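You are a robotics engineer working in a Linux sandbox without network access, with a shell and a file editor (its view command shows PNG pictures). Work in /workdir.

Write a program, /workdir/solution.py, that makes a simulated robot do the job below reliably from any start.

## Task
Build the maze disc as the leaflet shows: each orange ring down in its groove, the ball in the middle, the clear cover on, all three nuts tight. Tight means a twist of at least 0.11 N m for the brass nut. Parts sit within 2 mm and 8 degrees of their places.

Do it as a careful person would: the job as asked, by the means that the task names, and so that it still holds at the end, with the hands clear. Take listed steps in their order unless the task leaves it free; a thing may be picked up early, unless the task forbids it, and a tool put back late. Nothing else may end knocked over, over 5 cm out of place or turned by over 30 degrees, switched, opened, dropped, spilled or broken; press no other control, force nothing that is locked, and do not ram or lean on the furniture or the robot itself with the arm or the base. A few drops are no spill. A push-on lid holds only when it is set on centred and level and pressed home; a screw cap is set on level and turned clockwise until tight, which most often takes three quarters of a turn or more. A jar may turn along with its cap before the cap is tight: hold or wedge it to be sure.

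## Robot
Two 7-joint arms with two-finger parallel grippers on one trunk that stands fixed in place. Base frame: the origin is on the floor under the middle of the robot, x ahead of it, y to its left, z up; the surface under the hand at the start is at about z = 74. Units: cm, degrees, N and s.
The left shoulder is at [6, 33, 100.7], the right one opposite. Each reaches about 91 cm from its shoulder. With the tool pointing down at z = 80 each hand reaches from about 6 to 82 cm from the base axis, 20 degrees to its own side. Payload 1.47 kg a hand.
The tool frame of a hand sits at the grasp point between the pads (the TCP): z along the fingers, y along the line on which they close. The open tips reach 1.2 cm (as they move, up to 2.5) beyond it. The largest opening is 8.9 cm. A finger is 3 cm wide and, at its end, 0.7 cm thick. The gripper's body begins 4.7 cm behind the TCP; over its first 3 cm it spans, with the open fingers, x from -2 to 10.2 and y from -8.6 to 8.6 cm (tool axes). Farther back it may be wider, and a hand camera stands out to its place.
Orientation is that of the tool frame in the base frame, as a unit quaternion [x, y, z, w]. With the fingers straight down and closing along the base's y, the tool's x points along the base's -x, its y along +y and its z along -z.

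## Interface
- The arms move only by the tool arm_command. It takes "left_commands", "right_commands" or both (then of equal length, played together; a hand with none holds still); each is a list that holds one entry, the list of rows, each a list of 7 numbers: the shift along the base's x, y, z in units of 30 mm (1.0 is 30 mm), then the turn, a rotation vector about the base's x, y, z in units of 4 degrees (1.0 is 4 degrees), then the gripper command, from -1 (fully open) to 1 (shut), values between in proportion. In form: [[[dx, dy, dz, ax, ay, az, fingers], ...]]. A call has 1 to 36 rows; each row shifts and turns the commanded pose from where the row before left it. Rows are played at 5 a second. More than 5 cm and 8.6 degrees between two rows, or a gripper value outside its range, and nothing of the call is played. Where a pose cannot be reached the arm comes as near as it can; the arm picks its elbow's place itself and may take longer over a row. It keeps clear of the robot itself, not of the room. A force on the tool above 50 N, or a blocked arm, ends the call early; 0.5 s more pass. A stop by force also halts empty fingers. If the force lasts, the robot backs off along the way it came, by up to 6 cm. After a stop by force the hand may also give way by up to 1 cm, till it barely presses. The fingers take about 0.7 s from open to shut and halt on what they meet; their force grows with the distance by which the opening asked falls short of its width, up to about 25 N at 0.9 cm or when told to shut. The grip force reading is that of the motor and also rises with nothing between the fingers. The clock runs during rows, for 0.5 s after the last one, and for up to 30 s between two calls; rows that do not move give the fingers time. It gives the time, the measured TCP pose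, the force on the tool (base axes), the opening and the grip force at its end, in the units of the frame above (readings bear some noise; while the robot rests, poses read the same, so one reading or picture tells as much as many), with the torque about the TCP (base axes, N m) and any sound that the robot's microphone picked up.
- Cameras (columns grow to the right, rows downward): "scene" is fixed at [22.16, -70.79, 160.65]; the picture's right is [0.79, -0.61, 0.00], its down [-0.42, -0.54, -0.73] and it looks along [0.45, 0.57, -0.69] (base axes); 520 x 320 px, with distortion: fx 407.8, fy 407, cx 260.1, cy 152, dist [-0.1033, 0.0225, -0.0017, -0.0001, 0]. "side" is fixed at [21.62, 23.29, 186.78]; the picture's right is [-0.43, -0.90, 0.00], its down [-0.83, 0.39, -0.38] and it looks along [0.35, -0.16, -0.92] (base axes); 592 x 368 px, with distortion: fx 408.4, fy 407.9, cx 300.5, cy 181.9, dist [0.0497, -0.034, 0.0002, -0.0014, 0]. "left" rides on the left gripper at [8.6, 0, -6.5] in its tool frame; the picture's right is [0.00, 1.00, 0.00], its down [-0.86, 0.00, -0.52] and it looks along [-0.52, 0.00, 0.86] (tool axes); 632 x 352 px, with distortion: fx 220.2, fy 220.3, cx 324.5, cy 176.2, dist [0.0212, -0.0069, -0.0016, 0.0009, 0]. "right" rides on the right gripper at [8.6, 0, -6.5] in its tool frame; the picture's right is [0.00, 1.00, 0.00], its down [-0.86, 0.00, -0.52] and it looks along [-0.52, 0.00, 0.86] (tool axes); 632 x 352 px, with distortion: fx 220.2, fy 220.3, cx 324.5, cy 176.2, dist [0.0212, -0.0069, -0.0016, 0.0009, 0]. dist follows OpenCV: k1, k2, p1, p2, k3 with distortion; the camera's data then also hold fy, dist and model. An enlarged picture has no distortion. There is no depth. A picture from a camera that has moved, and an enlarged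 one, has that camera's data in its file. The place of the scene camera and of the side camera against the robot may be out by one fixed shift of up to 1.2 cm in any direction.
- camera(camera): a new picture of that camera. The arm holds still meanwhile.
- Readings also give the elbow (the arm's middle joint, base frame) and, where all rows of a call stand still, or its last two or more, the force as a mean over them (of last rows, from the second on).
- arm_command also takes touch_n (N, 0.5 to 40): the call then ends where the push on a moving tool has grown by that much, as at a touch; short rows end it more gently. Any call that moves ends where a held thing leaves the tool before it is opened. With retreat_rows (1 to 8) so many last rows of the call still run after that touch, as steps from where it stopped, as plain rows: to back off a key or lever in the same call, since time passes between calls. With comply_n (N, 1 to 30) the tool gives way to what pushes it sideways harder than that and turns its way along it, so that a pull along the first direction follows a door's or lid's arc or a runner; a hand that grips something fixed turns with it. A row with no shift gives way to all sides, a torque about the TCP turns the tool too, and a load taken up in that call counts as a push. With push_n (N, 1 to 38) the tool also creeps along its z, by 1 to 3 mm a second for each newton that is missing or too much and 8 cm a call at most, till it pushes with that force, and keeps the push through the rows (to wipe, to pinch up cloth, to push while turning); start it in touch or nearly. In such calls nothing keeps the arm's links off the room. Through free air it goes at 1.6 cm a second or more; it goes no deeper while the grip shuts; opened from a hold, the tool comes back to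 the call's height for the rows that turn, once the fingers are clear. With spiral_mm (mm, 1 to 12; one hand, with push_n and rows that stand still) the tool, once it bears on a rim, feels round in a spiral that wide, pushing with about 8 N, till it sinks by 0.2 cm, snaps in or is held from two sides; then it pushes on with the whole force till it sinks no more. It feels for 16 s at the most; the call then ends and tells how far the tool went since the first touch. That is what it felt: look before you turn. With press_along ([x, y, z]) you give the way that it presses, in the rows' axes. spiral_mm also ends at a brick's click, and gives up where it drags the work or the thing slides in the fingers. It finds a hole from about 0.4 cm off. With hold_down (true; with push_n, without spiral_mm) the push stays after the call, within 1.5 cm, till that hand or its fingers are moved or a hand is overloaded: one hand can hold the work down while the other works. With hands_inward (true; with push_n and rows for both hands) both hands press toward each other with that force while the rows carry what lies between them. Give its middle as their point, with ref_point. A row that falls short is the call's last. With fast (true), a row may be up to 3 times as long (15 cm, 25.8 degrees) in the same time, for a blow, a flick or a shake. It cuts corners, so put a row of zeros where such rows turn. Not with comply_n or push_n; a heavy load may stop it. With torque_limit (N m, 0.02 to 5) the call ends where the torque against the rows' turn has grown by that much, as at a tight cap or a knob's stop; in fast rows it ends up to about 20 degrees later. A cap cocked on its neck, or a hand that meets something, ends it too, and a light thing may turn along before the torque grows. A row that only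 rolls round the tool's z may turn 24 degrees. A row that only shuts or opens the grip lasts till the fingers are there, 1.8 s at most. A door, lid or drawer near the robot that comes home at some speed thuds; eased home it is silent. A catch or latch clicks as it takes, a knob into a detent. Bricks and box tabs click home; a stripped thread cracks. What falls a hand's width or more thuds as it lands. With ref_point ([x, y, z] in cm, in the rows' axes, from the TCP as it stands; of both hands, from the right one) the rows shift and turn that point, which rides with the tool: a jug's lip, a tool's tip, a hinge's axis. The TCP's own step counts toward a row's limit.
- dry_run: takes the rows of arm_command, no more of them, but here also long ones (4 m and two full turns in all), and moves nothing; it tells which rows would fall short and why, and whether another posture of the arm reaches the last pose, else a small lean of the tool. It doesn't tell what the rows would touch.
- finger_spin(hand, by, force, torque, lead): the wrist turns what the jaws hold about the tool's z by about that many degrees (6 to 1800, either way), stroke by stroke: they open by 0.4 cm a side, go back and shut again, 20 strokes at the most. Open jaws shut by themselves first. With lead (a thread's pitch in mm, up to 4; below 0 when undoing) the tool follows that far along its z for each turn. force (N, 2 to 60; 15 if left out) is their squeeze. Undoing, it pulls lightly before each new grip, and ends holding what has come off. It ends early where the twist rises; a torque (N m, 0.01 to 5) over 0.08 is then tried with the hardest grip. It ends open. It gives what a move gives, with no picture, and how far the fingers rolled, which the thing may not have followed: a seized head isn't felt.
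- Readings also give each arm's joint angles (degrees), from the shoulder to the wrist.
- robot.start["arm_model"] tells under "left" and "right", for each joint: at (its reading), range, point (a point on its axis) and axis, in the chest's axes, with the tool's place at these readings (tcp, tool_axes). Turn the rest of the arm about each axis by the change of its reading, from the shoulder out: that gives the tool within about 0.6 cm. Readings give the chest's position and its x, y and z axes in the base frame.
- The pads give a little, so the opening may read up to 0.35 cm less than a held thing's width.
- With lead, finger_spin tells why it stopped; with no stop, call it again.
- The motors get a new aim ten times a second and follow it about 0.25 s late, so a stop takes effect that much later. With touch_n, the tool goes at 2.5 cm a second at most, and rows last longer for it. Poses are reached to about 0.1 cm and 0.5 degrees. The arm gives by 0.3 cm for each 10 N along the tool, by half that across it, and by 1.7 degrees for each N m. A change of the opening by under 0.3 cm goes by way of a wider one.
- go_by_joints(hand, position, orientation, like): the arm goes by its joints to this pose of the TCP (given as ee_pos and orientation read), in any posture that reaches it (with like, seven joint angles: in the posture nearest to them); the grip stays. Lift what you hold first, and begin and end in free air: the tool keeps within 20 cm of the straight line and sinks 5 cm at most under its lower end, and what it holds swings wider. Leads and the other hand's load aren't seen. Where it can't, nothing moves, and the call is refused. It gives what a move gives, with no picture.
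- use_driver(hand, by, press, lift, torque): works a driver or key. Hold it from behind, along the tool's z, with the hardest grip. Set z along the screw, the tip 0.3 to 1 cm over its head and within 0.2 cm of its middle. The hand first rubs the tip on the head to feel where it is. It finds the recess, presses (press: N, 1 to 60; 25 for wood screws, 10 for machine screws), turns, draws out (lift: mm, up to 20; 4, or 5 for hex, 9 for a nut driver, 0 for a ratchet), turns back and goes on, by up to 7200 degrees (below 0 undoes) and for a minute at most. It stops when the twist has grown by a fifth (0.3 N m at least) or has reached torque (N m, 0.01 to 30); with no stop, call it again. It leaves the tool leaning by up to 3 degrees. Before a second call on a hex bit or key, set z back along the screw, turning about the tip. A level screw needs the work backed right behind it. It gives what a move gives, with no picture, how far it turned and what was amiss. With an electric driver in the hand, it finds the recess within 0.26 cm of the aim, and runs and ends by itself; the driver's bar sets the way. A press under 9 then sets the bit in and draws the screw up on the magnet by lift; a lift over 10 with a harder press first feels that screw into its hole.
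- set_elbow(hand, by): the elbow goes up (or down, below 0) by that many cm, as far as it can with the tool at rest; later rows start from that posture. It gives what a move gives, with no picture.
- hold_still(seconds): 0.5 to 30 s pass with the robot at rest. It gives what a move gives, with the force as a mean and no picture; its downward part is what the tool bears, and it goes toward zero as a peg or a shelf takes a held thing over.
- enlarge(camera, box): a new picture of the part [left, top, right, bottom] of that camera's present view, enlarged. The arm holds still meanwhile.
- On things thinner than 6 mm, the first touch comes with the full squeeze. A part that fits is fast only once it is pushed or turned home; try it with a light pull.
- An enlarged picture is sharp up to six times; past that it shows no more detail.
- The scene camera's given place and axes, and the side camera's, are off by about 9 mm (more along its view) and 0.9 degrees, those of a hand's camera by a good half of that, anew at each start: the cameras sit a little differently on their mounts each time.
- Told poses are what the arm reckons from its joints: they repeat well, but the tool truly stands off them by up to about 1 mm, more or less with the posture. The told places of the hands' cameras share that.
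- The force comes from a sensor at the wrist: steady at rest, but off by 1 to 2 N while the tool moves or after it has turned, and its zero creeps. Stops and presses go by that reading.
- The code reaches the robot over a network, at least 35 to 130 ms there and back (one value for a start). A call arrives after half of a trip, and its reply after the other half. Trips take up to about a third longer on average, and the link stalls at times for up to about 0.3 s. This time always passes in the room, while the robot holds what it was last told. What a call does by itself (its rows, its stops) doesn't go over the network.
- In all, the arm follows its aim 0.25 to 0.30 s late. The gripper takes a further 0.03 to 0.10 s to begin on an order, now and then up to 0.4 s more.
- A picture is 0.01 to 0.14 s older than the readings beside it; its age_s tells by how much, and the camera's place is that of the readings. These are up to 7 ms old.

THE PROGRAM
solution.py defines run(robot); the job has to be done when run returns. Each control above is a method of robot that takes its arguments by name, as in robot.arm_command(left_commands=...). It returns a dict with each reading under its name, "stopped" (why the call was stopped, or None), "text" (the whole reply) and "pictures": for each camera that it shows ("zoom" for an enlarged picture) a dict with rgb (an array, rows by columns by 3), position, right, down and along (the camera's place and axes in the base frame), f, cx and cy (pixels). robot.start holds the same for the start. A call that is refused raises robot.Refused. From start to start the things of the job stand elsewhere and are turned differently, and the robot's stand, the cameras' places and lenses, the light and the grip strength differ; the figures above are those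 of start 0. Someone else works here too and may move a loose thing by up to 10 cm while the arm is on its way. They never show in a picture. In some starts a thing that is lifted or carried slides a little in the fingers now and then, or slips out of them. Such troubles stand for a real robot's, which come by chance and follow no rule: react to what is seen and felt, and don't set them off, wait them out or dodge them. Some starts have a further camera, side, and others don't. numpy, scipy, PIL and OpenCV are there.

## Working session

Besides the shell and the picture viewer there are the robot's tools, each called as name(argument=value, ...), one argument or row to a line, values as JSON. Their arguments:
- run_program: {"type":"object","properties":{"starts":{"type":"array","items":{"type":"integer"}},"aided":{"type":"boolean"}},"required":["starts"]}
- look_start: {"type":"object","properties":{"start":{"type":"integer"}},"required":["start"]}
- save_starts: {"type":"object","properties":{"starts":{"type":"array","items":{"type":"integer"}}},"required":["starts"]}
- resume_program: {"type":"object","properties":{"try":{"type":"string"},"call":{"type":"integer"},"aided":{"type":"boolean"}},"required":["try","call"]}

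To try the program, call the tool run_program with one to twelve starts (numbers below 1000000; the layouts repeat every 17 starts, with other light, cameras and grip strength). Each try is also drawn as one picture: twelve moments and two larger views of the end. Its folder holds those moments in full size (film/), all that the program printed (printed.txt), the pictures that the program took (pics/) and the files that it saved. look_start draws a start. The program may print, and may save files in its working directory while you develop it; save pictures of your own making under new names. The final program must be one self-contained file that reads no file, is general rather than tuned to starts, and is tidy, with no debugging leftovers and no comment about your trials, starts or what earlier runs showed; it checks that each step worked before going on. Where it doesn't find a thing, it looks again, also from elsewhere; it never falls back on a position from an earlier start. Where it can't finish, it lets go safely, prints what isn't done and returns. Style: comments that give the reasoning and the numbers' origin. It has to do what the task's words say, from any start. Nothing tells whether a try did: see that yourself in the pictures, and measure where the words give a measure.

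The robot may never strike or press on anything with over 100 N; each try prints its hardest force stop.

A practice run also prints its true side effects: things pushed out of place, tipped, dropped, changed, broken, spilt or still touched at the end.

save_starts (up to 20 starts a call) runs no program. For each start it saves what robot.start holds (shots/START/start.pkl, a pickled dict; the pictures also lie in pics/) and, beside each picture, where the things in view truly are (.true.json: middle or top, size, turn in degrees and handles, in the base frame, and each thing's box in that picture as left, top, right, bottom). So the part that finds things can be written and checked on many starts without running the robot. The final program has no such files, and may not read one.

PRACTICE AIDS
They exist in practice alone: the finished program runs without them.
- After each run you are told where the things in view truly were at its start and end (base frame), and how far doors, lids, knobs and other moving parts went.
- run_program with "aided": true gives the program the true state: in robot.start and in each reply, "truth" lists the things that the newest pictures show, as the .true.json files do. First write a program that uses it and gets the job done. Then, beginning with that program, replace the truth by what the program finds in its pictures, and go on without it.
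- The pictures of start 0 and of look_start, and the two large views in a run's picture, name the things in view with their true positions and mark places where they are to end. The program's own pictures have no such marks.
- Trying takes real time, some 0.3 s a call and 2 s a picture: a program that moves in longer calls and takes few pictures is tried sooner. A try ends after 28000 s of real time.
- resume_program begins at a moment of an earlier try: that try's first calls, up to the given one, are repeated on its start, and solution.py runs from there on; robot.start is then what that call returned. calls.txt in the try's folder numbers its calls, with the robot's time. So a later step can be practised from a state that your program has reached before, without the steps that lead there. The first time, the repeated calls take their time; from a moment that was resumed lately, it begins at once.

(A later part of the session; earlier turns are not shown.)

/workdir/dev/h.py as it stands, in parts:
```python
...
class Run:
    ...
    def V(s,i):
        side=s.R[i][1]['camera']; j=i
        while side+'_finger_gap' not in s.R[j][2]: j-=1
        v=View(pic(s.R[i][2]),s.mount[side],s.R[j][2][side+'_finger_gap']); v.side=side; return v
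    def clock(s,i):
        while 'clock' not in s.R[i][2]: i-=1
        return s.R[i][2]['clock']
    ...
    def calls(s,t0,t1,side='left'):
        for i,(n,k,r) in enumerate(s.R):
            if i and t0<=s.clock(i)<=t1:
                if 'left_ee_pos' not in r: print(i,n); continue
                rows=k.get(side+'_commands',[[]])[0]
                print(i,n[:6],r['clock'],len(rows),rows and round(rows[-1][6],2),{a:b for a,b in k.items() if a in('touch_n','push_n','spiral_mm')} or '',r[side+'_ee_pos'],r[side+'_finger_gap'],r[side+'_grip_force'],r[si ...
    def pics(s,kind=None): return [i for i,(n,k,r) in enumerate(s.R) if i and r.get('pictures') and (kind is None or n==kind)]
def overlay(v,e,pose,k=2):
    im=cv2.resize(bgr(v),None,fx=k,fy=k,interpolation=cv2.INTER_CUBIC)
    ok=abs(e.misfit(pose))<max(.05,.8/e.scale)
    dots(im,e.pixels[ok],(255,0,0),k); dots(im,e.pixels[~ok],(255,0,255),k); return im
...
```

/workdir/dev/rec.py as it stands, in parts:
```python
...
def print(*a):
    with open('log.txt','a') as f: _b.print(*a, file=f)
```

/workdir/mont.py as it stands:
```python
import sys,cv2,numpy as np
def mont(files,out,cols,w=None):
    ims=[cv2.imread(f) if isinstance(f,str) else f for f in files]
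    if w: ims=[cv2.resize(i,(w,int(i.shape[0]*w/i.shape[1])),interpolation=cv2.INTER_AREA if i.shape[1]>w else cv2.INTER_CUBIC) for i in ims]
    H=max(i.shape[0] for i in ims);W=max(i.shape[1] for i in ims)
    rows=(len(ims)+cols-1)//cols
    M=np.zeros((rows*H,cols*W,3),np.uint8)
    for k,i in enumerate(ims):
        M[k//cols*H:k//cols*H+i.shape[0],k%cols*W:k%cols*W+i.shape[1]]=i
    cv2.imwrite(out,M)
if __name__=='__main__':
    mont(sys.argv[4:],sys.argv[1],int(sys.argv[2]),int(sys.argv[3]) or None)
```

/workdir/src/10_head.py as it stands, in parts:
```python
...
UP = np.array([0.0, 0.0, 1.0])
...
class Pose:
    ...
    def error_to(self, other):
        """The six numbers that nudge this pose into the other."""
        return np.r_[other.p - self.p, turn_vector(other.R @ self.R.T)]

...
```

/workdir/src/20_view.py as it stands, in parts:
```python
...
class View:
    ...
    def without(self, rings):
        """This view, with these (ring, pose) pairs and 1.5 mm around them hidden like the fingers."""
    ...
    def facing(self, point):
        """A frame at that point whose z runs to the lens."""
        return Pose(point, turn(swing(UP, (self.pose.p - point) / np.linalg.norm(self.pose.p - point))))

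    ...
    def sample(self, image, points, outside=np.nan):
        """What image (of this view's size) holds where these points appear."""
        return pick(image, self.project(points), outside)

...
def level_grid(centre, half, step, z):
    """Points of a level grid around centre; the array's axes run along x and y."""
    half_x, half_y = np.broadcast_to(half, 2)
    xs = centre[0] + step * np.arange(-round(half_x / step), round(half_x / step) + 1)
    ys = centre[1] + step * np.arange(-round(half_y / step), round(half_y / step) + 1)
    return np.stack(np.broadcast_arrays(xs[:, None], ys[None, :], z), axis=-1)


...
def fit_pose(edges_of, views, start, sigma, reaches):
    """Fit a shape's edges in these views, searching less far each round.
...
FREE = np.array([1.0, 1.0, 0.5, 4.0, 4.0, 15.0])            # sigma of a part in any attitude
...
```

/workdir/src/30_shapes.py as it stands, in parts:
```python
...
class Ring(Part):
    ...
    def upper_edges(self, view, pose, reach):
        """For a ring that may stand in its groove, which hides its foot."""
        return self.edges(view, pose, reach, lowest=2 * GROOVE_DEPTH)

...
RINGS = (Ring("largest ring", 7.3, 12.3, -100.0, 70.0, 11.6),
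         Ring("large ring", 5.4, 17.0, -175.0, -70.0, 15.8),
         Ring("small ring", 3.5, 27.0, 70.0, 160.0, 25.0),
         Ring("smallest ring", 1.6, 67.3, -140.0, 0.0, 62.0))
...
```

run_program(
  starts=[71,72,73,74,75,76,77,78,79],
)

```text
start 71: the program ran to its end; ended at 1231 s after 407 calls; force stops 0; side effects: none; picture: runs/015_start71/film.png
truly, at the start (base frame, cm): smallest maze ring middle [42.7, -33.7, 74.9], turned 126.0 degrees; small maze ring middle [71.7, 29.0, 74.9], turned -77.0 degrees; large maze ring middle [68.0, -39.3, 74.9], turned 98.0 degrees; largest maze ring middle [43.9, -19.2, 74.9], turned -78.0 degrees; steel ball middle [74.3, -4.5, 74.6], turned -175.0 degrees; clear cover middle [45.9, 31.3, 75.9], turned -68.0 degrees; brass nut middle [74.7, 41.4, 74.7], turned -150.0 degrees; brass nut middle [86.5, 30.3, 74.7], turned 128.0 degrees; brass nut middle [66.5, 17.5, 74.7], turned 125.0 degrees; tower pole middle [55.0, 70.0, 76.9], turned -90.0 degrees; lamp module middle [56.0, 60.0, 76.1], turned -90.0 degrees; ball holder middle [73.5, -14.0, 74.6], turned -90.0 degrees; lamp module middle [67.0, 59.0, 76.1], turned -90.0 degrees; tower lid middle [67.0, 69.5, 74.8], turned -90.0 degrees; maze dish middle [60.5, 2.0, 76.4], turned -90.0 degrees
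truly, at the end (base frame, cm): smallest maze ring middle [60.0, 1.9, 76.0], turned -89.0 degrees; small maze ring middle [60.5, 1.9, 76.0], turned -90.0 degrees; large maze ring middle [60.5, 2.4, 76.0], turned -90.0 degrees; largest maze ring middle [60.6, 2.1, 76.0], turned -90.0 degrees; steel ball middle [60.3, 2.2, 75.9], turned -174.0 degrees; clear cover middle [60.5, 2.1, 77.9], turned -90.0 degrees; brass nut middle [55.8, -6.2, 78.0], turned 113.0 degrees; brass nut middle [55.7, 10.2, 78.0], turned 92.0 degrees; brass nut middle [69.9, 2.1, 78.0], turned 24.0 degrees; tower pole middle [55.0, 70.0, 76.9], turned -90.0 degrees; lamp module middle [56.0, 60.0, 76.1], turned -90.0 degrees; lamp module middle [67.0, 59.0, 76.1], turned -90.0 degrees; tower lid middle [67.0, 69.5, 74.8], turned -90.0 degrees

start 72: the program ran to its end; ended at 441 s after 216 calls; force stops 0; side effects: none; picture: runs/015_start72/film.png
truly, at the start (base frame, cm): smallest maze ring middle [65.2, -31.5, 74.9], turned -142.0 degrees; small maze ring middle [89.2, 35.3, 74.9], turned -16.0 degrees; large maze ring middle [85.2, -29.0, 74.9], turned 136.0 degrees; largest maze ring middle [49.3, -28.8, 74.9], turned -62.0 degrees; steel ball middle [72.9, -7.3, 74.6], turned -151.0 degrees; clear cover middle [47.7, 24.4, 76.0], turned 1.0 degrees; brass nut middle [64.7, 16.8, 74.7], turned -70.0 degrees; brass nut middle [70.5, 20.2, 74.7], turned -43.0 degrees; brass nut middle [62.8, 35.9, 74.7], turned -88.0 degrees; cover rest middle [55.7, 25.6, 74.6], turned -88.0 degrees; maze dish middle [60.5, 2.0, 76.4], turned -90.0 degrees; ball holder middle [73.5, -14.0, 74.6], turned -90.0 degrees
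truly, at the end (base frame, cm): smallest maze ring middle [65.2, -31.5, 74.9], turned -142.0 degrees; small maze ring middle [89.2, 35.3, 74.9], turned -16.0 degrees; large maze ring middle [60.5, 2.3, 76.0], turned -90.0 degrees; largest maze ring middle [60.7, 1.9, 76.0], turned -90.0 degrees; steel ball middle [72.9, -7.3, 74.6], turned -151.0 degrees; clear cover middle [47.7, 24.4, 76.0], turned 1.0 degrees; brass nut middle [64.7, 16.8, 74.7], turned -70.0 degrees; brass nut middle [70.5, 20.2, 74.7], turned -43.0 degrees; brass nut middle [62.8, 35.9, 74.7], turned -88.0 degrees; tower pole middle [55.0, 70.0, 76.9], turned -90.0 degrees; lamp module middle [56.0, 60.0, 76.1], turned -90.0 degrees; lamp module middle [67.0, 59.0, 76.1], turned -90.0 degrees; tower lid middle [67.0, 69.5, 74.8], turned -90.0 degrees

start 73: the program ran to its end; ended at 1179 s after 381 calls; force stops 0; side effects: none; picture: runs/015_start73/film.png
truly, at the start (base frame, cm): smallest maze ring middle [54.4, -19.5, 74.9], turned -78.0 degrees; small maze ring middle [83.2, 46.4, 74.9], turned 179.0 degrees; large maze ring middle [70.2, -26.4, 74.9], turned -82.0 degrees; largest maze ring middle [43.3, -7.2, 74.9], turned -90.0 degrees; steel ball middle [73.9, 16.4, 74.6], turned 1.0 degrees; clear cover middle [46.4, 39.2, 75.8], turned 49.0 degrees; brass nut middle [71.2, 27.6, 74.7], turned -13.0 degrees; brass nut middle [72.2, 35.6, 74.7], turned -33.0 degrees; brass nut middle [67.8, 41.5, 74.7], turned -38.0 degrees; cover rest middle [56.1, 39.8, 74.6], turned -82.0 degrees; maze dish middle [60.5, 12.0, 76.4], turned -90.0 degrees
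truly, at the end (base frame, cm): smallest maze ring middle [60.0, 11.8, 76.0], turned -89.0 degrees; small maze ring middle [60.5, 11.9, 76.0], turned -90.0 degrees; large maze ring middle [60.5, 12.4, 76.0], turned -90.0 degrees; largest maze ring middle [60.6, 12.0, 76.0], turned -90.0 degrees; steel ball middle [60.2, 12.0, 75.9], turned -60.0 degrees; clear cover middle [60.5, 12.0, 77.9], turned 30.0 degrees; brass nut middle [55.8, 3.8, 78.0], turned -48.0 degrees; brass nut middle [70.0, 12.0, 78.0], turned -106.0 degrees; brass nut middle [55.8, 20.2, 78.0], turned -133.0 degrees; lamp module middle [56.0, 70.0, 76.1], turned -90.0 degrees; tower pole middle [55.0, 80.0, 76.9], turned -90.0 degrees; lamp module middle [67.0, 69.0, 76.1], turned -90.0 degrees; cover rest middle [56.1, 39.8, 74.6], turned -82.0 degrees; tower lid middle [67.0, 79.5, 74.8], turned -90.0 degrees

start 74: the program ran to its end; ended at 1236 s after 410 calls; force stops 0; side effects: none; picture: runs/015_start74/film.png
truly, at the start (base frame, cm): smallest maze ring middle [55.4, -28.6, 74.9], turned 71.0 degrees; small maze ring middle [85.8, 57.8, 74.9], turned -109.0 degrees; large maze ring middle [73.5, -18.6, 74.9], turned -1.0 degrees; largest maze ring middle [43.7, -9.1, 74.9], turned 168.0 degrees; steel ball middle [55.5, -1.0, 74.6], turned 166.0 degrees; clear cover middle [50.5, 36.6, 75.8], turned -92.0 degrees; brass nut middle [75.5, 30.8, 74.7], turned -119.0 degrees; brass nut middle [70.5, 40.6, 74.7], turned 5.0 degrees; brass nut middle [80.6, 35.7, 74.7], turned -62.0 degrees; cover rest middle [60.0, 33.9, 74.6], turned -106.0 degrees; maze dish middle [60.5, 12.0, 76.4], turned -90.0 degrees; ball holder middle [73.5, -4.0, 74.6],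 turned -90.0 degrees
truly, at the end (base frame, cm): smallest maze ring middle [59.9, 11.8, 76.0], turned -89.0 degrees; small maze ring middle [60.4, 11.9, 76.0], turned -89.0 degrees; large maze ring middle [60.4, 12.4, 76.0], turned -88.0 degrees; largest maze ring middle [60.6, 12.0, 76.0], turned -88.0 degrees; steel ball middle [60.3, 12.0, 75.9], turned -103.0 degrees; clear cover middle [60.4, 12.0, 77.9], turned -89.0 degrees; brass nut middle [55.5, 20.0, 78.0], turned 173.0 degrees; brass nut middle [69.9, 12.3, 78.0], turned -33.0 degrees; brass nut middle [56.0, 3.7, 78.0], turned -98.0 degrees; lamp module middle [56.0, 70.0, 76.1], turned -90.0 degrees; tower pole middle [55.0, 80.0, 76.9], turned -90.0 degrees; lamp module middle [67.0, 69.0, 76.1], turned -90.0 degrees; tower lid middle [67.0, 79.5, 74.8], turned -90.0 degrees

start 75: the program ran to its end; ended at 1240 s after 400 calls; force stops 0; side effects: none; picture: runs/015_start75/film.png
truly, at the start (base frame, cm): smallest maze ring middle [42.4, -28.7, 74.9], turned 6.0 degrees; small maze ring middle [84.1, 58.2, 74.9], turned -87.0 degrees; large maze ring middle [80.0, -24.3, 74.9], turned -95.0 degrees; largest maze ring middle [49.5, -11.7, 74.9], turned 141.0 degrees; clear cover middle [48.3, 42.7, 76.1], turned 139.0 degrees; brass nut middle [45.6, 9.3, 74.7], turned -38.0 degrees; brass nut middle [75.0, 37.9, 74.7], turned -144.0 degrees; brass nut middle [67.4, 37.0, 74.7], turned 104.0 degrees; lamp module middle [56.0, 70.0, 76.1], turned -90.0 degrees; tower pole middle [55.0, 80.0, 76.9], turned -90.0 degrees
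truly, at the end (base frame, cm): smallest maze ring middle [59.9, 11.9, 76.0], turned -91.0 degrees; small maze ring middle [60.4, 11.9, 76.0], turned -91.0 degrees; large maze ring middle [60.4, 12.4, 76.0], turned -91.0 degrees; largest maze ring middle [60.5, 12.1, 76.0], turned -91.0 degrees; steel ball middle [60.3, 12.0, 75.9], turned -31.0 degrees; clear cover middle [60.3, 11.9, 77.9], turned 149.0 degrees; brass nut middle [69.9, 11.9, 78.0], turned -78.0 degrees; brass nut middle [55.8, 20.3, 78.0], turned 147.0 degrees; brass nut middle [55.6, 3.9, 78.0], turned 9.0 degrees; lamp module middle [56.0, 70.0, 76.1], turned -90.0 degrees; tower pole middle [55.0, 80.0, 76.9], turned -90.0 degrees; lamp module middle [67.0, 69.0, 76.1], turned -90.0 degrees; tower lid middle [67.0, 79.5, 74.8], turned -90.0 degrees; cover rest middle [52.8, 35.2, 74.6], turned -99.0 degrees

start 76: the program ran to its end; ended at 1364 s after 576 calls; force stops 0; side effects: none; picture: runs/015_start76/film.png
truly, at the start (base frame, cm): smallest maze ring middle [60.3, -30.2, 74.9], turned -53.0 degrees; small maze ring middle [74.4, 47.8, 74.9], turned 94.0 degrees; large maze ring middle [84.0, -25.2, 74.9], turned -157.0 degrees; largest maze ring middle [56.3, -11.2, 74.9], turned -74.0 degrees; steel ball middle [68.2, -9.3, 74.6], turned -169.0 degrees; clear cover middle [54.4, 42.8, 76.1], turned 21.0 degrees; brass nut middle [70.6, 36.5, 74.7], turned -110.0 degrees; brass nut middle [83.0, 50.0, 74.7], turned -147.0 degrees; brass nut middle [76.1, 37.7, 74.7], turned -153.0 degrees; cover rest middle [56.4, 45.1, 74.6], turned -64.0 degrees; lamp module middle [61.0, 75.0, 76.1], turned -90.0 degrees
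truly, at the end (base frame, cm): smallest maze ring middle [65.0, 16.9, 76.0], turned -90.0 degrees; small maze ring middle [65.4, 16.9, 76.0], turned -90.0 degrees; large maze ring middle [65.4, 17.4, 76.0], turned -90.0 degrees; largest maze ring middle [65.6, 17.0, 76.0], turned -91.0 degrees; steel ball middle [65.3, 17.0, 75.9], turned -138.0 degrees; clear cover middle [65.4, 17.1, 77.9], turned 30.0 degrees; brass nut middle [74.9, 17.0, 78.0], turned 120.0 degrees; brass nut middle [60.8, 25.2, 78.0], turned 150.0 degrees; brass nut middle [60.7, 8.9, 78.0], turned 108.0 degrees; lamp module middle [61.0, 75.0, 76.1], turned -90.0 degrees; cover rest middle [56.4, 45.1, 74.6], turned -64.0 degrees; tower pole middle [60.0, 85.0, 76.9], turned -90.0 degrees; lamp module middle [72.0, 74.0, 76.1], turned -90.0 degrees; peg carrier middle [45.5, -100.0, 78.5], turned -90.0 degrees

start 77: the program ran to its end; ended at 1442 s after 653 calls; force stops 0; side effects: none; picture: runs/015_start77/film.png
truly, at the start (base frame, cm): smallest maze ring middle [54.2, -32.8, 74.9], turned -61.0 degrees; small maze ring middle [73.9, 52.1, 74.9], turned -117.0 degrees; large maze ring middle [75.6, -23.3, 74.9], turned -89.0 degrees; largest maze ring middle [50.7, -13.3, 74.9], turned -63.0 degrees; steel ball middle [55.1, -25.9, 74.6], turned -139.0 degrees; clear cover middle [44.3, 37.7, 76.1], turned 8.0 degrees; brass nut middle [63.4, 26.3, 74.7], turned -69.0 degrees; brass nut middle [44.9, 12.2, 74.7], turned -64.0 degrees; brass nut middle [76.7, 38.0, 74.7], turned 109.0 degrees; maze dish middle [60.5, 12.0, 76.4], turned -90.0 degrees; cover rest middle [48.9, 37.3, 74.6], turned -89.0 degrees; ball holder middle [73.5, -4.0, 74.6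], turned -90.0 degrees
truly, at the end (base frame, cm): smallest maze ring middle [60.0, 11.8, 76.0], turned -84.0 degrees; small maze ring middle [60.5, 11.8, 76.0], turned -86.0 degrees; large maze ring middle [60.4, 12.3, 76.0], turned -85.0 degrees; largest maze ring middle [60.6, 12.0, 76.0], turned -85.0 degrees; clear cover middle [60.5, 11.9, 77.9], turned -86.0 degrees; brass nut middle [55.1, 19.8, 78.0], turned -159.0 degrees; brass nut middle [69.9, 12.7, 78.0], turned -148.0 degrees; brass nut middle [91.7, -26.7, 75.0], turned -7.0 degrees; lamp module middle [56.0, 70.0, 76.1], turned -90.0 degrees; lamp module middle [67.0, 69.0, 76.1], turned -90.0 degrees; cover rest middle [48.9, 37.3, 74.6], turned -89.0 degrees; tower lid middle [67.0, 79.5, 74.8], turned -90.0 degrees

start 78: the program ran to its end; ended at 1255 s after 399 calls; force stops 0; side effects: none; picture: runs/015_start78/film.png
truly, at the start (base frame, cm): smallest maze ring middle [70.1, -35.2, 74.9], turned 165.0 degrees; small maze ring middle [79.2, 47.1, 74.9], turned 25.0 degrees; large maze ring middle [56.2, -42.0, 74.9], turned -117.0 degrees; largest maze ring middle [58.6, -20.7, 74.9], turned -55.0 degrees; steel ball middle [74.2, -24.2, 74.6], turned 126.0 degrees; clear cover middle [55.8, 28.7, 76.1], turned 105.0 degrees; brass nut middle [75.4, 31.9, 74.7], turned -153.0 degrees; brass nut middle [72.3, 16.2, 74.7], turned -54.0 degrees; brass nut middle [43.6, 11.1, 74.7], turned -20.0 degrees; maze dish middle [60.5, 2.0, 76.4], turned -90.0 degrees; cover rest middle [60.6, 23.9, 74.6], turned -94.0 degrees; ball holder middle [73.5, -14.0, 74.6], turned -90.0 degrees
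truly, at the end (base frame, cm): smallest maze ring middle [60.0, 1.9, 76.0], turned -90.0 degrees; small maze ring middle [60.5, 1.9, 76.0], turned -89.0 degrees; large maze ring middle [60.5, 2.5, 76.0], turned -90.0 degrees; largest maze ring middle [60.6, 2.1, 76.0], turned -90.0 degrees; steel ball middle [60.4, 2.2, 75.9], turned 125.0 degrees; clear cover middle [60.4, 2.1, 77.9], turned 150.0 degrees; brass nut middle [55.8, 10.3, 78.0], turned -157.0 degrees; brass nut middle [55.7, -6.1, 78.0], turned -62.0 degrees; brass nut middle [69.9, 2.0, 78.0], turned -120.0 degrees; tower pole middle [55.0, 70.0, 76.9], turned -90.0 degrees; lamp module middle [56.0, 60.0, 76.1], turned -90.0 degrees; lamp module middle [67.0, 59.0, 76.1], turned -90.0 degrees; tower lid middle [67.0, 69.5, 74.8], turned -90.0 degrees

start 79: the program ran to its end; ended at 1316 s after 454 calls; force stops 0; side effects: none; picture: runs/015_start79/film.png
truly, at the start (base frame, cm): smallest maze ring middle [52.6, -41.7, 74.9], turned -169.0 degrees; small maze ring middle [72.8, 36.6, 74.9], turned 8.0 degrees; large maze ring middle [73.5, -40.2, 74.9], turned -66.0 degrees; largest maze ring middle [54.0, -21.5, 74.9], turned -158.0 degrees; steel ball middle [49.3, -35.3, 74.6], turned 41.0 degrees; clear cover middle [51.0, 32.3, 75.9], turned -16.0 degrees; brass nut middle [74.2, 12.1, 74.7], turned 137.0 degrees; brass nut middle [72.3, 18.4, 74.7], turned -124.0 degrees; brass nut middle [84.2, 32.1, 74.7], turned -164.0 degrees; maze dish middle [60.5, 2.0, 76.4], turned -90.0 degrees; cover rest middle [58.3, 26.5, 74.6], turned -115.0 degrees
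truly, at the end (base frame, cm): smallest maze ring middle [60.0, 1.8, 76.0], turned -88.0 degrees; small maze ring middle [60.5, 1.9, 76.0], turned -88.0 degrees; large maze ring middle [60.5, 2.4, 76.0], turned -90.0 degrees; largest maze ring middle [60.6, 2.0, 76.0], turned -90.0 degrees; steel ball middle [60.3, 2.2, 75.9], turned 70.0 degrees; clear cover middle [60.5, 1.9, 77.9], turned -89.0 degrees; brass nut middle [55.8, -6.2, 78.0], turned 130.0 degrees; brass nut middle [55.6, 10.2, 78.0], turned -101.0 degrees; brass nut middle [69.9, 2.1, 78.0], turned -162.0 degrees; tower pole middle [55.0, 70.0, 76.9], turned -90.0 degrees; lamp module middle [56.0, 60.0, 76.1], turned -90.0 degrees; lamp module middle [67.0, 59.0, 76.1], turned -90.0 degrees; tower lid middle [67.0, 69.5, 74.8], turned -90.0 degrees
```

```bash
cd /workdir; cat > dev/sum.sh <<'EOF'
for d in /workdir/runs/$1_start*; do echo "== ${d##*/}"; grep "Trying\|Stopped\|not down\|Not fitted\|is built\|Traceback" $d/log.txt | sed 's/; the commanded.*//' | cut -c1-150 | uniq -c; done
EOF
bash dev/sum.sh 015; grep -h "nut check" runs/015*/log.txt | awk '{printf "%.1f ",$3}'; echo; grep -h "eased" runs/015*/log.txt | tr -d '[' | awk '{printf "%.1f ",$4}'; echo;  grep -h "holes" runs/015*/log.txt | awk '{printf "%.2f/%.2f ",$3,$4}'
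```

```text
== 015_start71
      1 The maze disc is built and its nuts are tight.
== 015_start72
      1 The largest ring is not down in its groove.
      1 Trying again: the fingers met something on their way to the largest ring.
      2 Trying again: no hand can get at the largest ring.
      4 Trying again: the fingers met something on their way to the largest ring.
      1 Stopped: the largest ring could not be fitted in eight attempts.
      1 Not fitted: largest ring, small ring, smallest ring, ball, cover, nut 1, nut 2, nut 3.
== 015_start73
      1 The maze disc is built and its nuts are tight.
== 015_start74
      1 The maze disc is built and its nuts are tight.
== 015_start75
      1 The large ring is not down in its groove.
      1 The maze disc is built and its nuts are tight.
== 015_start76
      1 The largest ring is not down in its groove.
      3 Trying again: it is unclear how the cover sits in the fingers.
      1 The maze disc is built and its nuts are tight.
== 015_start77
      1 Trying again: the cover does not drop over the studs.
      1 Trying again: nut 3 is not on its stud.
      1 Stopped: the nut 3 is nowhere to be seen.
      1 Not fitted: nut 3.
== 015_start78
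      1 Trying again: the fingers met something on their way to the small ring.
      1 The maze disc is built and its nuts are tight.
== 015_start79
      1 Trying again: the cover does not drop over the studs.
      1 Trying again: the left hand did not get to its aim (stopped in row 10 (left hand): the held thing left the tool
      1 The maze disc is built and its nuts are tight.
-1.2 -1.0 -1.0 -0.8 -0.9 -1.1 -1.1 -1.1 -1.1 -1.0 -1.2 -1.2 -1.1 -1.2 -1.1 -1.1 -1.7 -6.6 -1.3 -1.0 -1.1 -1.4 -1.2 -1.3 
0.4 0.4 0.7 0.4 -0.3 -0.1 0.6 -0.5 0.0 0.5 -0.2 0.3 0.1 0.2 0.8 0.4 0.0 0.1 1.0 0.3 0.8 0.6 -0.2 0.2 0.1 0.3 0.7 0.3 -0.2 -0.1 0.2 0.9 0.0 0.2 -0.1 0.1 0.3 0.1 -0.3 -0.1 0.1 0.4 -0.1 -0.2 
0.58/0.09 0.72/0.09 0.49/0.15 0.50/0.08 0.18/0.11 0.17/0.07 0.18/0.15 0.25/0.14 0.18/0.09 0.16/0.10 0.20/0.13 0.22/0.14 0.19/0.10 0.17/0.10 0.20/0.15 0.18/0.12 0.18/0.14 0.20/0.07 0.18/0.03 0.36/0.06 0.41/0.18 0.62/0.15 0.46/0.17 
```

```bash
cd /workdir/dev && cat > b2.py <<'EOF'
from h import *
core.print=lambda *a:None
rows=[]
for st in (71,73,74,79):
    r=Run(f'015_start{st}'); T=[float(t) for t in re.findall(r'PROBE .* (\S+)\n',r.log)]
    row=[]
    for t in T:
        i=[i for i in r.pics() if r.clock(i)<=t+.05][-2]; v=r.V(i)
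        g=v.facing(r.dish.p+.4*UP)(level_grid((0,0),2.0,.0125,0))
        row.append(v.sample(v.rgb,g,0)[::-1,::-1,::-1].astype(np.uint8))
    rows.append(np.hstack(row))
cv2.imwrite('o.png',np.vstack(rows))
EOF
python3 b2.py
```

```text
(no output)
```

View /workdir/dev/o.png

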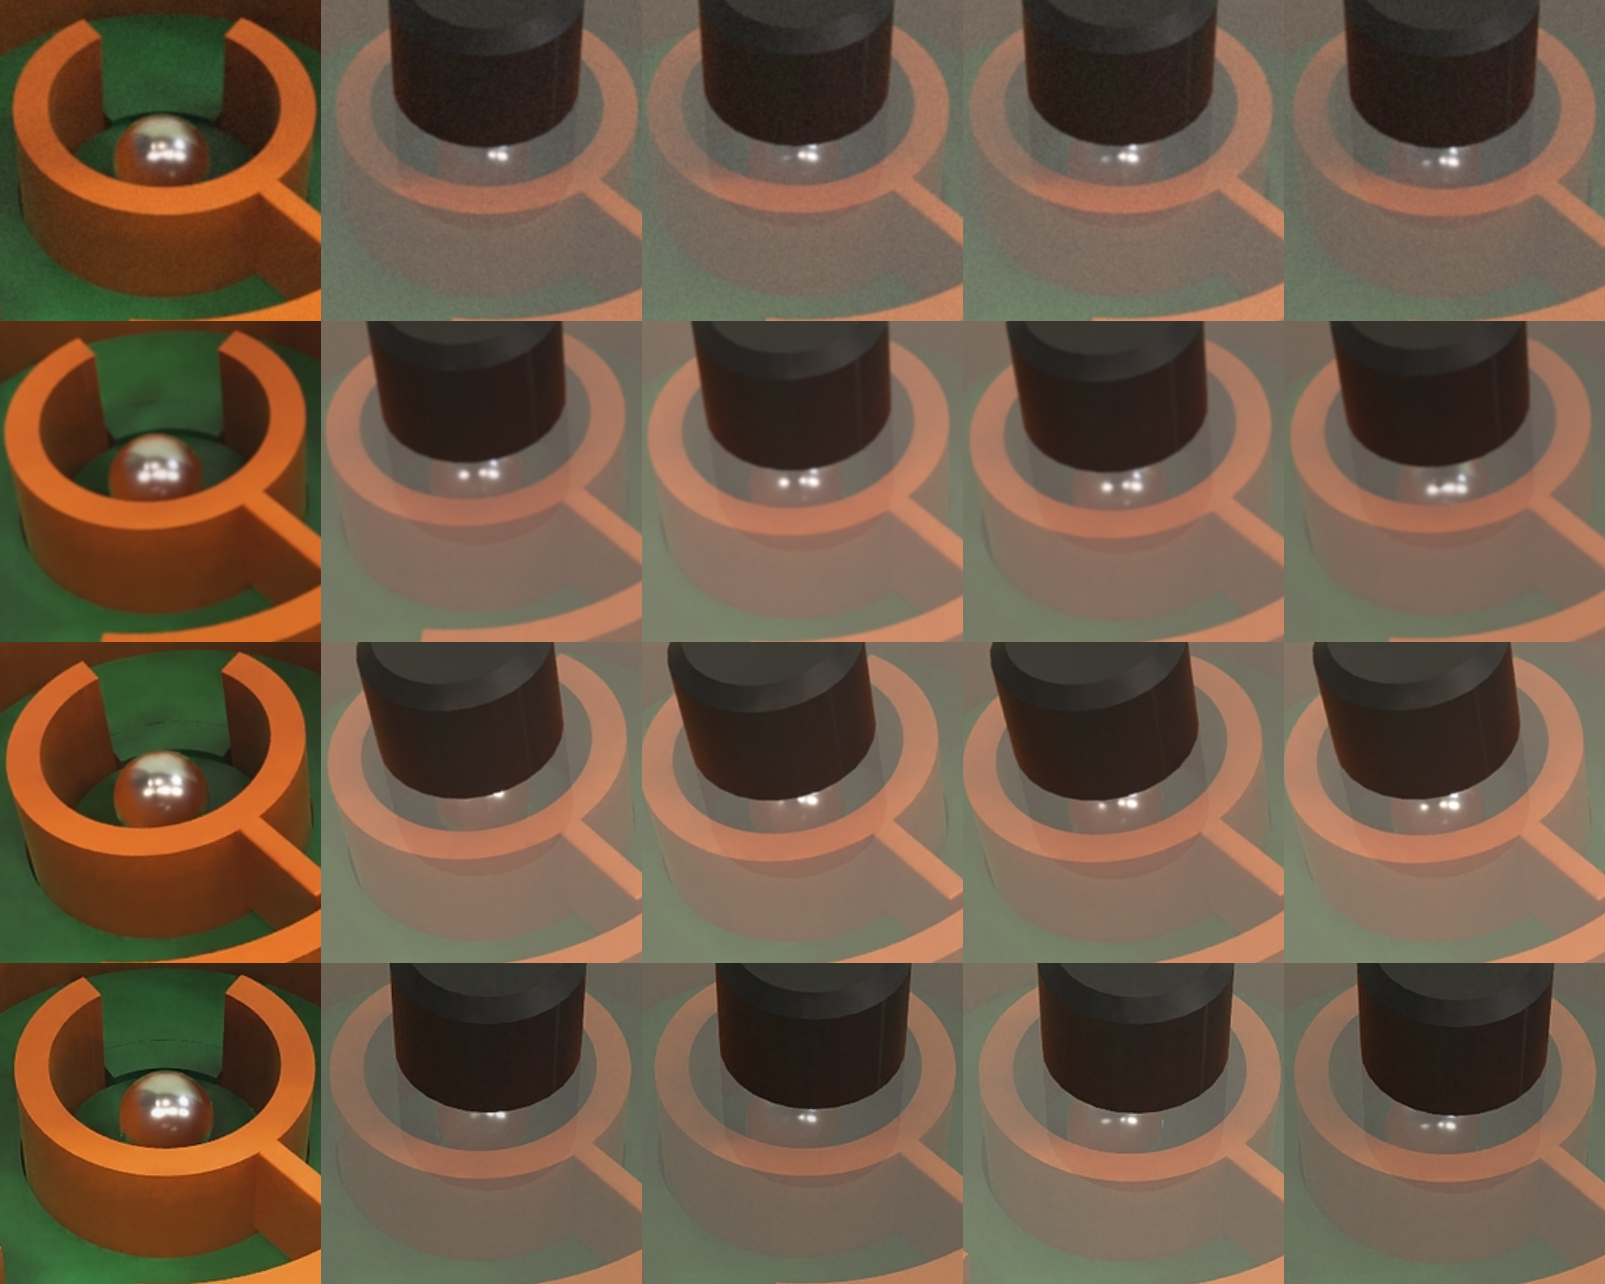

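```bash
cd /workdir && for s in 72 75 76; do echo "== $s"; grep -v "settle\|share\|identify" runs/015_start$s/log.txt | grep -B12 -A6 "not down" | sed 's/np.float64//g; s/array//g' | cut -c1-125; done
```

```text
== 72
  take large ring left at [38.88 -6.23 77.43] lean 0 winding 94 slack 21.3 t=242.0
    look (([ 43.36, -10.1 ,  74.  ]), (175.4), (0.0), ([ 7.93, -0.66,  0.52])) [ 20.3  20.8  31.4 117.  -14.9  46.2 -75.4]
  take large ring left at [40.29 -5.78 77.43] lean 0 winding 84 slack 20.7 t=257.8
    look (([ 43.35, -10.1 ,  74.01]), (175.4), (0.0), ([-0.11,  0.05,  0.62])) [ 18.2  21.8  32.3 115.9 -16.   46.4 -84.9]
    grip False 0.59 0.5920063897804342 26.8 [-0.52 -0.07  0.01]
    gauge [0.38 0.11 0.34] [ 0.16 -0.22 -0.64]
    confirm 0.9519230769230769 0.6178057101682978
    dish [ 1.12  0.74  0.04 -0.01 -0.01 -0.1 ] 0.9825581395348837
    touch [-0.35  0.3   0.1   0.05 -0.03  0.09] [-0.5, 0.2, 0.2]
    circle 0.05 None [-0.05  0.1  -0.3  -0.2  -0.09 -0.02] [-2.6, 1.2, 4.6]
    eased [-0.15  0.1   0.6  -0.31 -0.06 -0.02] [0.2, -0.1, -0.4]
    check largest ring [-1.18  0.06 -0.58] [-0.45  0.36  0.5 ] 0.14 0.54
The largest ring is not down in its groove.
    check large ring [ 1.12 -0.33 -0.97] [0.14 0.23 0.31] -0.72 0.83
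FITTED large ring t=294.8
  take largest ring left at [54.25  5.57 78.36] lean 0 winding 270 slack 17.1 t=297.2
    look (([60.5 ,  1.88, 75.15]), (70.0), (0.4), ([-0.3 , -0.44,  0.52])) [ 44.4  25.3 -16.3 107.3   9.3  48.1  83.3]
    grip True 0.88 0.5393965778820586 0.0 [-0.59  0.13 -2.45]
Trying again: the fingers met something on their way to the largest ring.
== 75
  put down large ring [46.4  -6.06 73.93] -48
  take large ring left at [42.47 -9.63 77.41] lean 0 winding 182 slack 16.4 t=254.8
    look (([46.4 , -6.15, 73.93]), (-49.0), (0.0), ([ 0.03, -0.89,  0.09])) [ 29.4  27.9  22.6 104.7 -13.5  50.2  10.5]
    grip False 0.6 0.5920063897804342 27.1 [-0.1  -0.35  0.65]
    gauge [0.1  0.58 1.07] [ 0.5   0.54 -0.49]
    confirm 0.9779005524861878 1.3219644750051527
    dish [ 0.54 -0.93 -0.36 -0.01  0.02  0.37] 0.9958847736625515
    touch [-0.55 -0.11  0.66  0.09 -0.24  0.12] [0.1, 0.1, 0.2]
    circle 0.05 None [-0.35 -0.41  0.16  0.15 -0.14 -0.13] [-0.5, 0.2, 3.3]
    eased [-0.75  0.09  0.96  0.06 -0.08 -0.29] [0.8, 0.3, 0.2]
    check largest ring [-0.64  0.61  0.15] [ 0.11  0.45 -0.43] 0.74 0.89
    check large ring [ 0.59 -0.86  1.51] [-0.27 -2.03  1.44] 3.42 1.0
The large ring is not down in its groove.
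FITTED large ring t=317.2
  take large ring left at [64.88 14.73 78.69] lean 0 winding 139 slack 11.2 t=319.8
    look (([60.37, 11.86, 75.35]), (-68.8), (0.0), ([-0.2 ,  0.43,  0.74])) [ 21.9  35.2  -6.6  90.5   7.   53.7 -45.8]
    grip False 0.6 0.5920063897804342 26.6 [-0.41  0.12  0.08]
    gauge [ 0.1  -0.11 -0.69] [-0.96 -2.43  0.68]
    confirm 0.9583333333333334 0.3894533381223508
== 76
  take large ring left at [44.19 -0.54 77.44] lean 0 winding 126 slack 21.6 t=255.8
    look (([49.78, -0.2 , 74.01]), (-98.0), (0.0), ([3.08, 8.04, 0.47])) [ 24.6  18.   17.6 118.2  -7.6  44.9 -48.4]
  take large ring left at [44.48 -0.39 77.44] lean 0 winding 133 slack 21.5 t=269.5
    look (([49.76, -0.2 , 74.  ]), (-97.9), (0.0), ([-0.29, -0.04,  0.39])) [ 25.2  18.1  16.5 118.1  -7.1  44.6 -41.9]
    grip False 0.59 0.5920063897804342 26.5 [0.65 0.32 0.31]
    gauge [-0.4   0.03  0.59] [ 0.39 -0.28 -0.36]
    confirm 0.9675675675675676 0.9317857262052482
    dish [-0.51 -0.01  0.12  0.   -0.    0.15] 0.9917695473251029
    touch [ 0.16 -0.11 -0.55  0.02 -0.1   0.19] [0.1, 0.1, 0.3]
    circle 0.05 None [ 0.36 -0.31 -0.65  0.06 -0.26  0.09] [-1.1, 1.3, 4.8]
    eased [-0.34 -0.21  0.15  0.11 -0.41 -0.07] [1.0, 1.1, -0.8]
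    check largest ring [0.53 0.15 1.77] [ 0.22 -1.35 -1.11] 3.49 0.99
The largest ring is not down in its groove.
    check large ring [ 0.19 -0.31 -0.65] [ 0.04 -0.03  0.19] -0.61 0.99
FITTED large ring t=305.9
  take largest ring left at [59.95 21.72 78.75] lean 0 winding 241 slack 17.3 t=308.3
    look (([65.43, 17.02, 75.34]), (68.9), (1.4), ([ 0.11, -0.17,  0.03])) [ 21.9  24.6 -10.5 107.6   3.8  48.   58.4]
    grip False 0.52 0.5393965778820586 26.1 [-0.5  -0.08 -0.58]
    gauge [-0.11 -0.14 -0.9 ] [-0.14 -0.36  0.17]
```

```bash
cd /workdir/dev && python3 - <<'EOF'
from h import *
core.print=lambda *a:None
r=Run('015_start76'); r.calls(284,297); print(re.findall(r'check largest.*',r.log))
r=Run('015_start72'); r.calls(297,312);  print(re.findall(r'check largest.*',r.log))
I=[i for i in r.pics() if r.clock(i)<=294.85][-4:]
seats=[r.dish@q.seats[0] for q in RINGS]
ims=[]
for i in I[::2]:
    v=r.V(i).without([(RINGS[1],seats[1])])
    p,sh=fit_pose(RINGS[0].upper_edges,[v],seats[0],FREE,(.16,.16,.12,.08)); print(sh,seats[0].error_to(p))
    e=RINGS[0].upper_edges(v,p,.08); print(e.sought,len(e.points)); ims.append(overlay(v,e,p,1.5))
cv2.imwrite('o.png',np.hstack(ims))
EOF
```

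```text
133 arm_co 284.7 2 1.0  [60.85, 14.25, 79.08] 0.59 27.2 [0.1, 0.5, -0.3]  
134 arm_co 287.1 10 1.0 {'touch_n': 3} [60.89, 14.26, 78.52] 0.59 27.0 [0.1, 0.1, 0.3]  stopped in row 9 (left hand): the force on the tool changed by as much
135 arm_co 291.6 20 1.0 {'push_n': 5} [60.91, 14.24, 78.51] 0.55 26.8 [-1.1, 1.3, 4.8]  
136 arm_co 292.8 5 1.0 {'touch_n': 1.5} [60.9, 14.26, 78.51] 0.55 27.4 [-0.3, 0.2, 0.4]  stopped in row 3 (left hand): the force on the tool changed by as much
137 arm_co 293.8 2 1.0  [60.84, 14.25, 78.59] 0.55 26.8 [1.0, 1.1, -0.8]  
138 arm_co 294.9 3 0.78  [60.87, 14.23, 78.61] 0.96 0.1 [1.9, 0.8, -0.5]  
139 arm_co 296.7 6 0.78  [60.8, 14.17, 83.52] 1.0 0.0 [0.1, -0.2, -0.2]  
['check largest ring [-0.47  0.48 -0.37] [-0.05  0.17 -0.19] -0.15 0.93', 'check largest ring [0.53 0.15 1.77] [ 0.22 -1.35 -1.11] 3.49 0.99', 'check largest ring [-0.26  0.21 -0.38] [ 0.05 -0.1  -0.28] -0.24 0.93', 'check largest ring [-0.4   0.04 -0.27] [ 0.11  0.03 -0.17] -0.13 0.99', 'check largest ring [-0.35  0.09 -0.42] [ 0.08  0.07 -0.18] -0.29 0.89']
148 arm_co 297.2 0 []  [60.36, 1.95, 86.19] 8.89 0.0 [2.0, 2.0, -1.5]  
149 arm_co 298.5 3 0.79  [60.42, 1.91, 90.49] 0.91 0.1 [2.0, 1.8, -1.8]  
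150 go_by_ 299.5 0 []  [60.42, 1.95, 90.46] 0.91 0.0 [2.2, 2.0, -1.8]  
151 arm_co 307.3 36 0.79  [54.15, 5.53, 83.57] 0.91 0.0 [0.1, 0.4, -0.3]  
152 arm_co 308.0 1 0.79  [54.15, 5.54, 83.57] 0.91 0.0 [0.2, 0.6, -0.2]  
153 enlarge
154 arm_co 310.6 5 0.79  [54.22, 5.5, 79.92] 0.91 0.1 [0.4, 0.2, -0.4]  
['check largest ring [ 1.25 -0.81 -0.32] [-0.18  0.12 -0.04] -0.04 0.79', 'check largest ring [-1.18  0.06 -0.58] [-0.45  0.36  0.5 ] 0.14 0.54']
0.7421052631578947 [ 0.06 -0.09  0.03 -0.09 -0.21  0.87]
380 376
0.64 [-0.09 -0.04  0.03 -0.09  0.07  0.45]
375 373
```

View /workdir/dev/o.png

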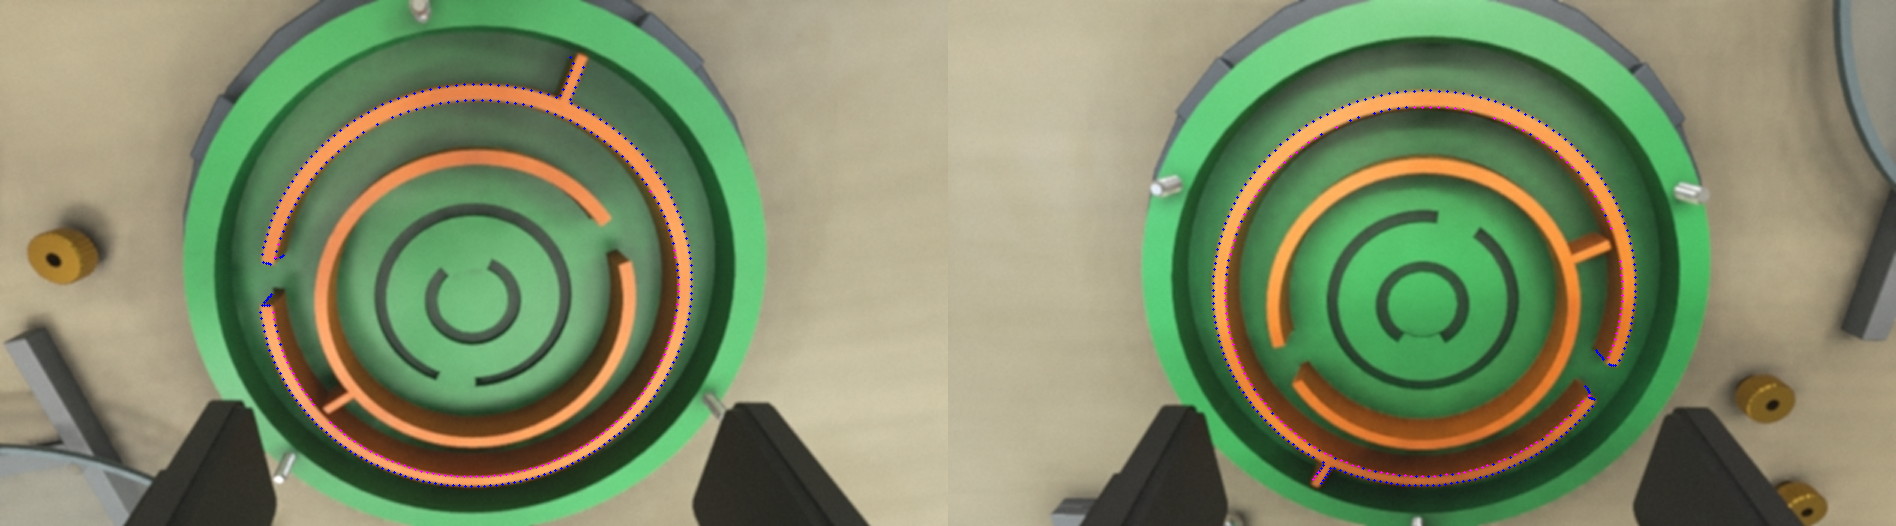

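```bash
cd /workdir && grep -v "settle\|share\|identify" runs/015_start72/log.txt | sed -n '/not down/,$p' | grep "take\|look\|grip" | sed 's/np.float64//g; s/array//g' | cut -c1-105; echo; grep -v "settle\|share\|identify" runs/015_start77/log.txt | sed -n '/FITTED ball/,$p' | grep -v "look"| sed 's/np.float64//g; s/array//g' | cut -c1-135
```

```text
  take largest ring left at [54.25  5.57 78.36] lean 0 winding 270 slack 17.1 t=297.2
    look (([60.5 ,  1.88, 75.15]), (70.0), (0.4), ([-0.3 , -0.44,  0.52])) [ 44.4  25.3 -16.3 107.3   9.3
    grip True 0.88 0.5393965778820586 0.0 [-0.59  0.13 -2.45]
  take largest ring left at [54.22  5.48 78.45] lean 0 winding 90 slack 17.0 t=316.3
    look None [ 15.5  25.7  15.9 106.8  -9.5  48.5 -83.8]
  take largest ring left at [53.48  3.29 78.39] lean 0 winding 112 slack 16.4 t=367.0
    look (([60.46,  1.91, 75.15]), (69.8), (0.3), ([-1.49, -1.61,  0.74])) [ 28.1  26.    4.6 104.7  -3.2
    grip True 0.84 0.5393965778820586 0.0 [-0.37  0.03 -3.05]
  take largest ring left at [62.89 -4.89 78.51] lean 0 winding 233 slack 4.2 t=391.4
    look (([60.6 ,  1.95, 75.11]), (69.9), (0.4), ([ 1.33,  0.44, -0.37])) [ 41.7  52.1 -13.8  62.6  11.7
    grip True 0.84 0.5393965778820586 0.1 [-0.07  0.52 -3.46]
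  take largest ring left at [53.47  0.68 78.42] lean 0 winding 134 slack 14.9 t=404.6
    look (([60.5 ,  1.87, 75.12]), (69.8), (0.6), ([-0.95, -0.82,  0.07])) [ 30.   28.3   5.2 101.5  -3.8
    grip True 0.84 0.5393965778820586 0.2 [-0.18 -0.18 -3.55]
  take largest ring left at [65.09 -3.67 78.52] lean 0 winding 252 slack 3.2 t=417.2
    look (([60.61,  1.94, 75.14]), (70.0), (0.2), ([1.05, 0.67, 0.2 ])) [ 39.3  55.3 -14.2  56.8  12.5  6
    grip True 0.84 0.5393965778820586 0.1 [-0.58  0.59 -2.84]

FITTED ball t=581.5
  take cover left at [44.31 37.61 78.6 ] lean 0 winding 173 slack 33.8 t=583.7
      cover 0.6050192 0.9765625 [44.37 37.66 75.26] 0.18052778478314627
    grip False 2.16 2.2 20.1 [ 0.79 -0.12 -0.02]
      holes 98.30000000000001 0.1814651082951501 0.034345349200182826
    gauge [ 0.84  0.23 -0.07] [-0.14 -0.04 98.07]
    confirm 0.9781420765027322 0.17868144946903933
    touch [ 0.03 -0.25  6.52  0.03  0.3  -0.01] [0.6, -0.1, -1.2]
    circle 0.1 None [ 0.93 -0.65  5.92 -0.04  0.05 -0.24] [0.3, -0.4, 2.5]
    circle 0.2 None [ 0.83  0.35  5.62 -0.13 -0.08 -0.01] [0.8, -0.7, 2.9]
    circle 0.30000000000000004 None [ 0.43 -0.05  5.32  0.16  0.21 -0.24] [0.5, 0.0, 0.1]
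Trying again: the cover does not drop over the studs.
  put down cover [44.37 37.66 75.26] 0
  take cover left at [44.36 37.67 78.45] lean 0 winding 173 slack 33.8 t=635.9
      cover 0.61089325 0.9765625 [44.52 37.6  75.26] 0.15736367968979384
    grip False 2.2 2.2 20.0 [ 0.16  0.06 -0.19]
      holes 0.8 0.36024375200015885 0.06255222665885414
    gauge [ 0.13  0.15 -0.3 ] [-0.04 -0.32  1.03]
    confirm 0.9567567567567568 0.33573175843750225
    touch [ 0.28 -0.22 -0.32  0.03  0.21  0.01] [0.0, -0.1, -0.2]
    circle 0.1 None [ 0.18 -0.82 -0.42 -0.09 -0.13 -0.22] [0.5, -0.1, 2.7]
    eased [-0.62 -0.12  0.18 -0.09 -0.13 -0.22] [-0.2, 0.0, -1.5]
    cover check [-0.24 -0.81 -0.01  0.04  0.06  0.  ] 0.7165991902834008
PROBE cover 682.7
FITTED cover t=682.7
  take nut 1 left at [45.03 12.21 77.14] lean 0 winding 208 slack 28.2 t=684.8
    grip False 2.0 2.0 20.2 [ 0.02  0.18 -0.36]
    gauge [ 0.05  0.25 -0.34] [-0.16 -0.22  0.  ]
    confirm 1.0 0.10126198549839997
      stud [-0.6   1.05  0.  ] 0.96611273
    touch [ 1.   -0.11 -1.44]
    spiral stopped in row 3 (left hand): it sank and bears again, or is held from two sides; the commanded pose is now the measured one
    spin None 1060.0 [-0.65  2.52 -0.25] None [  -1.    54.8   31.5   68.2  -28.9   64.4 -160.1]
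    spin None 1080.0 [ 1.52  3.58 -2.64] None [  -1.8   54.9   32.2   69.   -29.8   63.3 -160.6]
    spin the twist at the wrist rose to the torque asked for 41.0 [ 0.68  4.36 -3.24] None [17.2 50.1  1.1 70.2 -1.5 59.1  2.8]
    nut check -1.111001217199572
PROBE nut 1 885.1
FITTED nut 1 t=885.1
  take nut 2 left at [63.43 26.26 77.14] lean 0 winding 262 slack 14.7 t=887.3
    grip False 2.0 2.0 20.3 [-0.11 -0.59  0.54]
    gauge [-0.46 -0.32  1.45] [ 0.14  0.53 -0.05]
    confirm 0.9666666666666667 0.09595268314401036
      stud [-0.9  -2.85  0.  ] 0.29837584
    touch [-0.28 -0.67  0.28]
    spiral stopped in row 3 (left hand): it sank and bears again, or is held from two sides; the commanded pose is now the measured one
    spin None 1120.0 [-5.43 -3.68 -0.31] None [ -21.9   26.1   38.3  118.4  -22.9   42.8 -174.2]
    spin the twist at the wrist rose to the torque asked for 1030.0 [-5.35 -3.25 -4.62] None [ -13.1   24.2   29.   118.7  -17.    41.3
    nut check -1.7110012171994526
PROBE nut 2 1067.5
FITTED nut 2 t=1067.5
  take nut 3 left at [76.71 37.92 77.14] lean 0 winding 191 slack 1.6 t=1069.6
    grip False 2.0 2.0 19.3 [ 0.29 -0.7   0.14]
    gauge [0.62 0.46 1.34] [ 0.31 -0.54 -0.18]
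    confirm 0.9830508474576272 0.12170447577288294
      stud [ 2.85 -0.9   0.  ] 0.18300028
    touch [-0.22 -0.34  0.49]
    spiral stopped in row 3 (left hand): it sank and bears again, or is held from two sides; the commanded pose is now the measured one
    spin the grip shut on nothing 200.0 [-1.02 -0.14  4.09] None [ 19.3  31.9  12.6 101.2  -8.2  48.2   0.6]
    nut check -6.611001217199544
Trying again: nut 3 is not on its stud.
Stopped: the nut 3 is nowhere to be seen.
Not fitted: nut 3.
```

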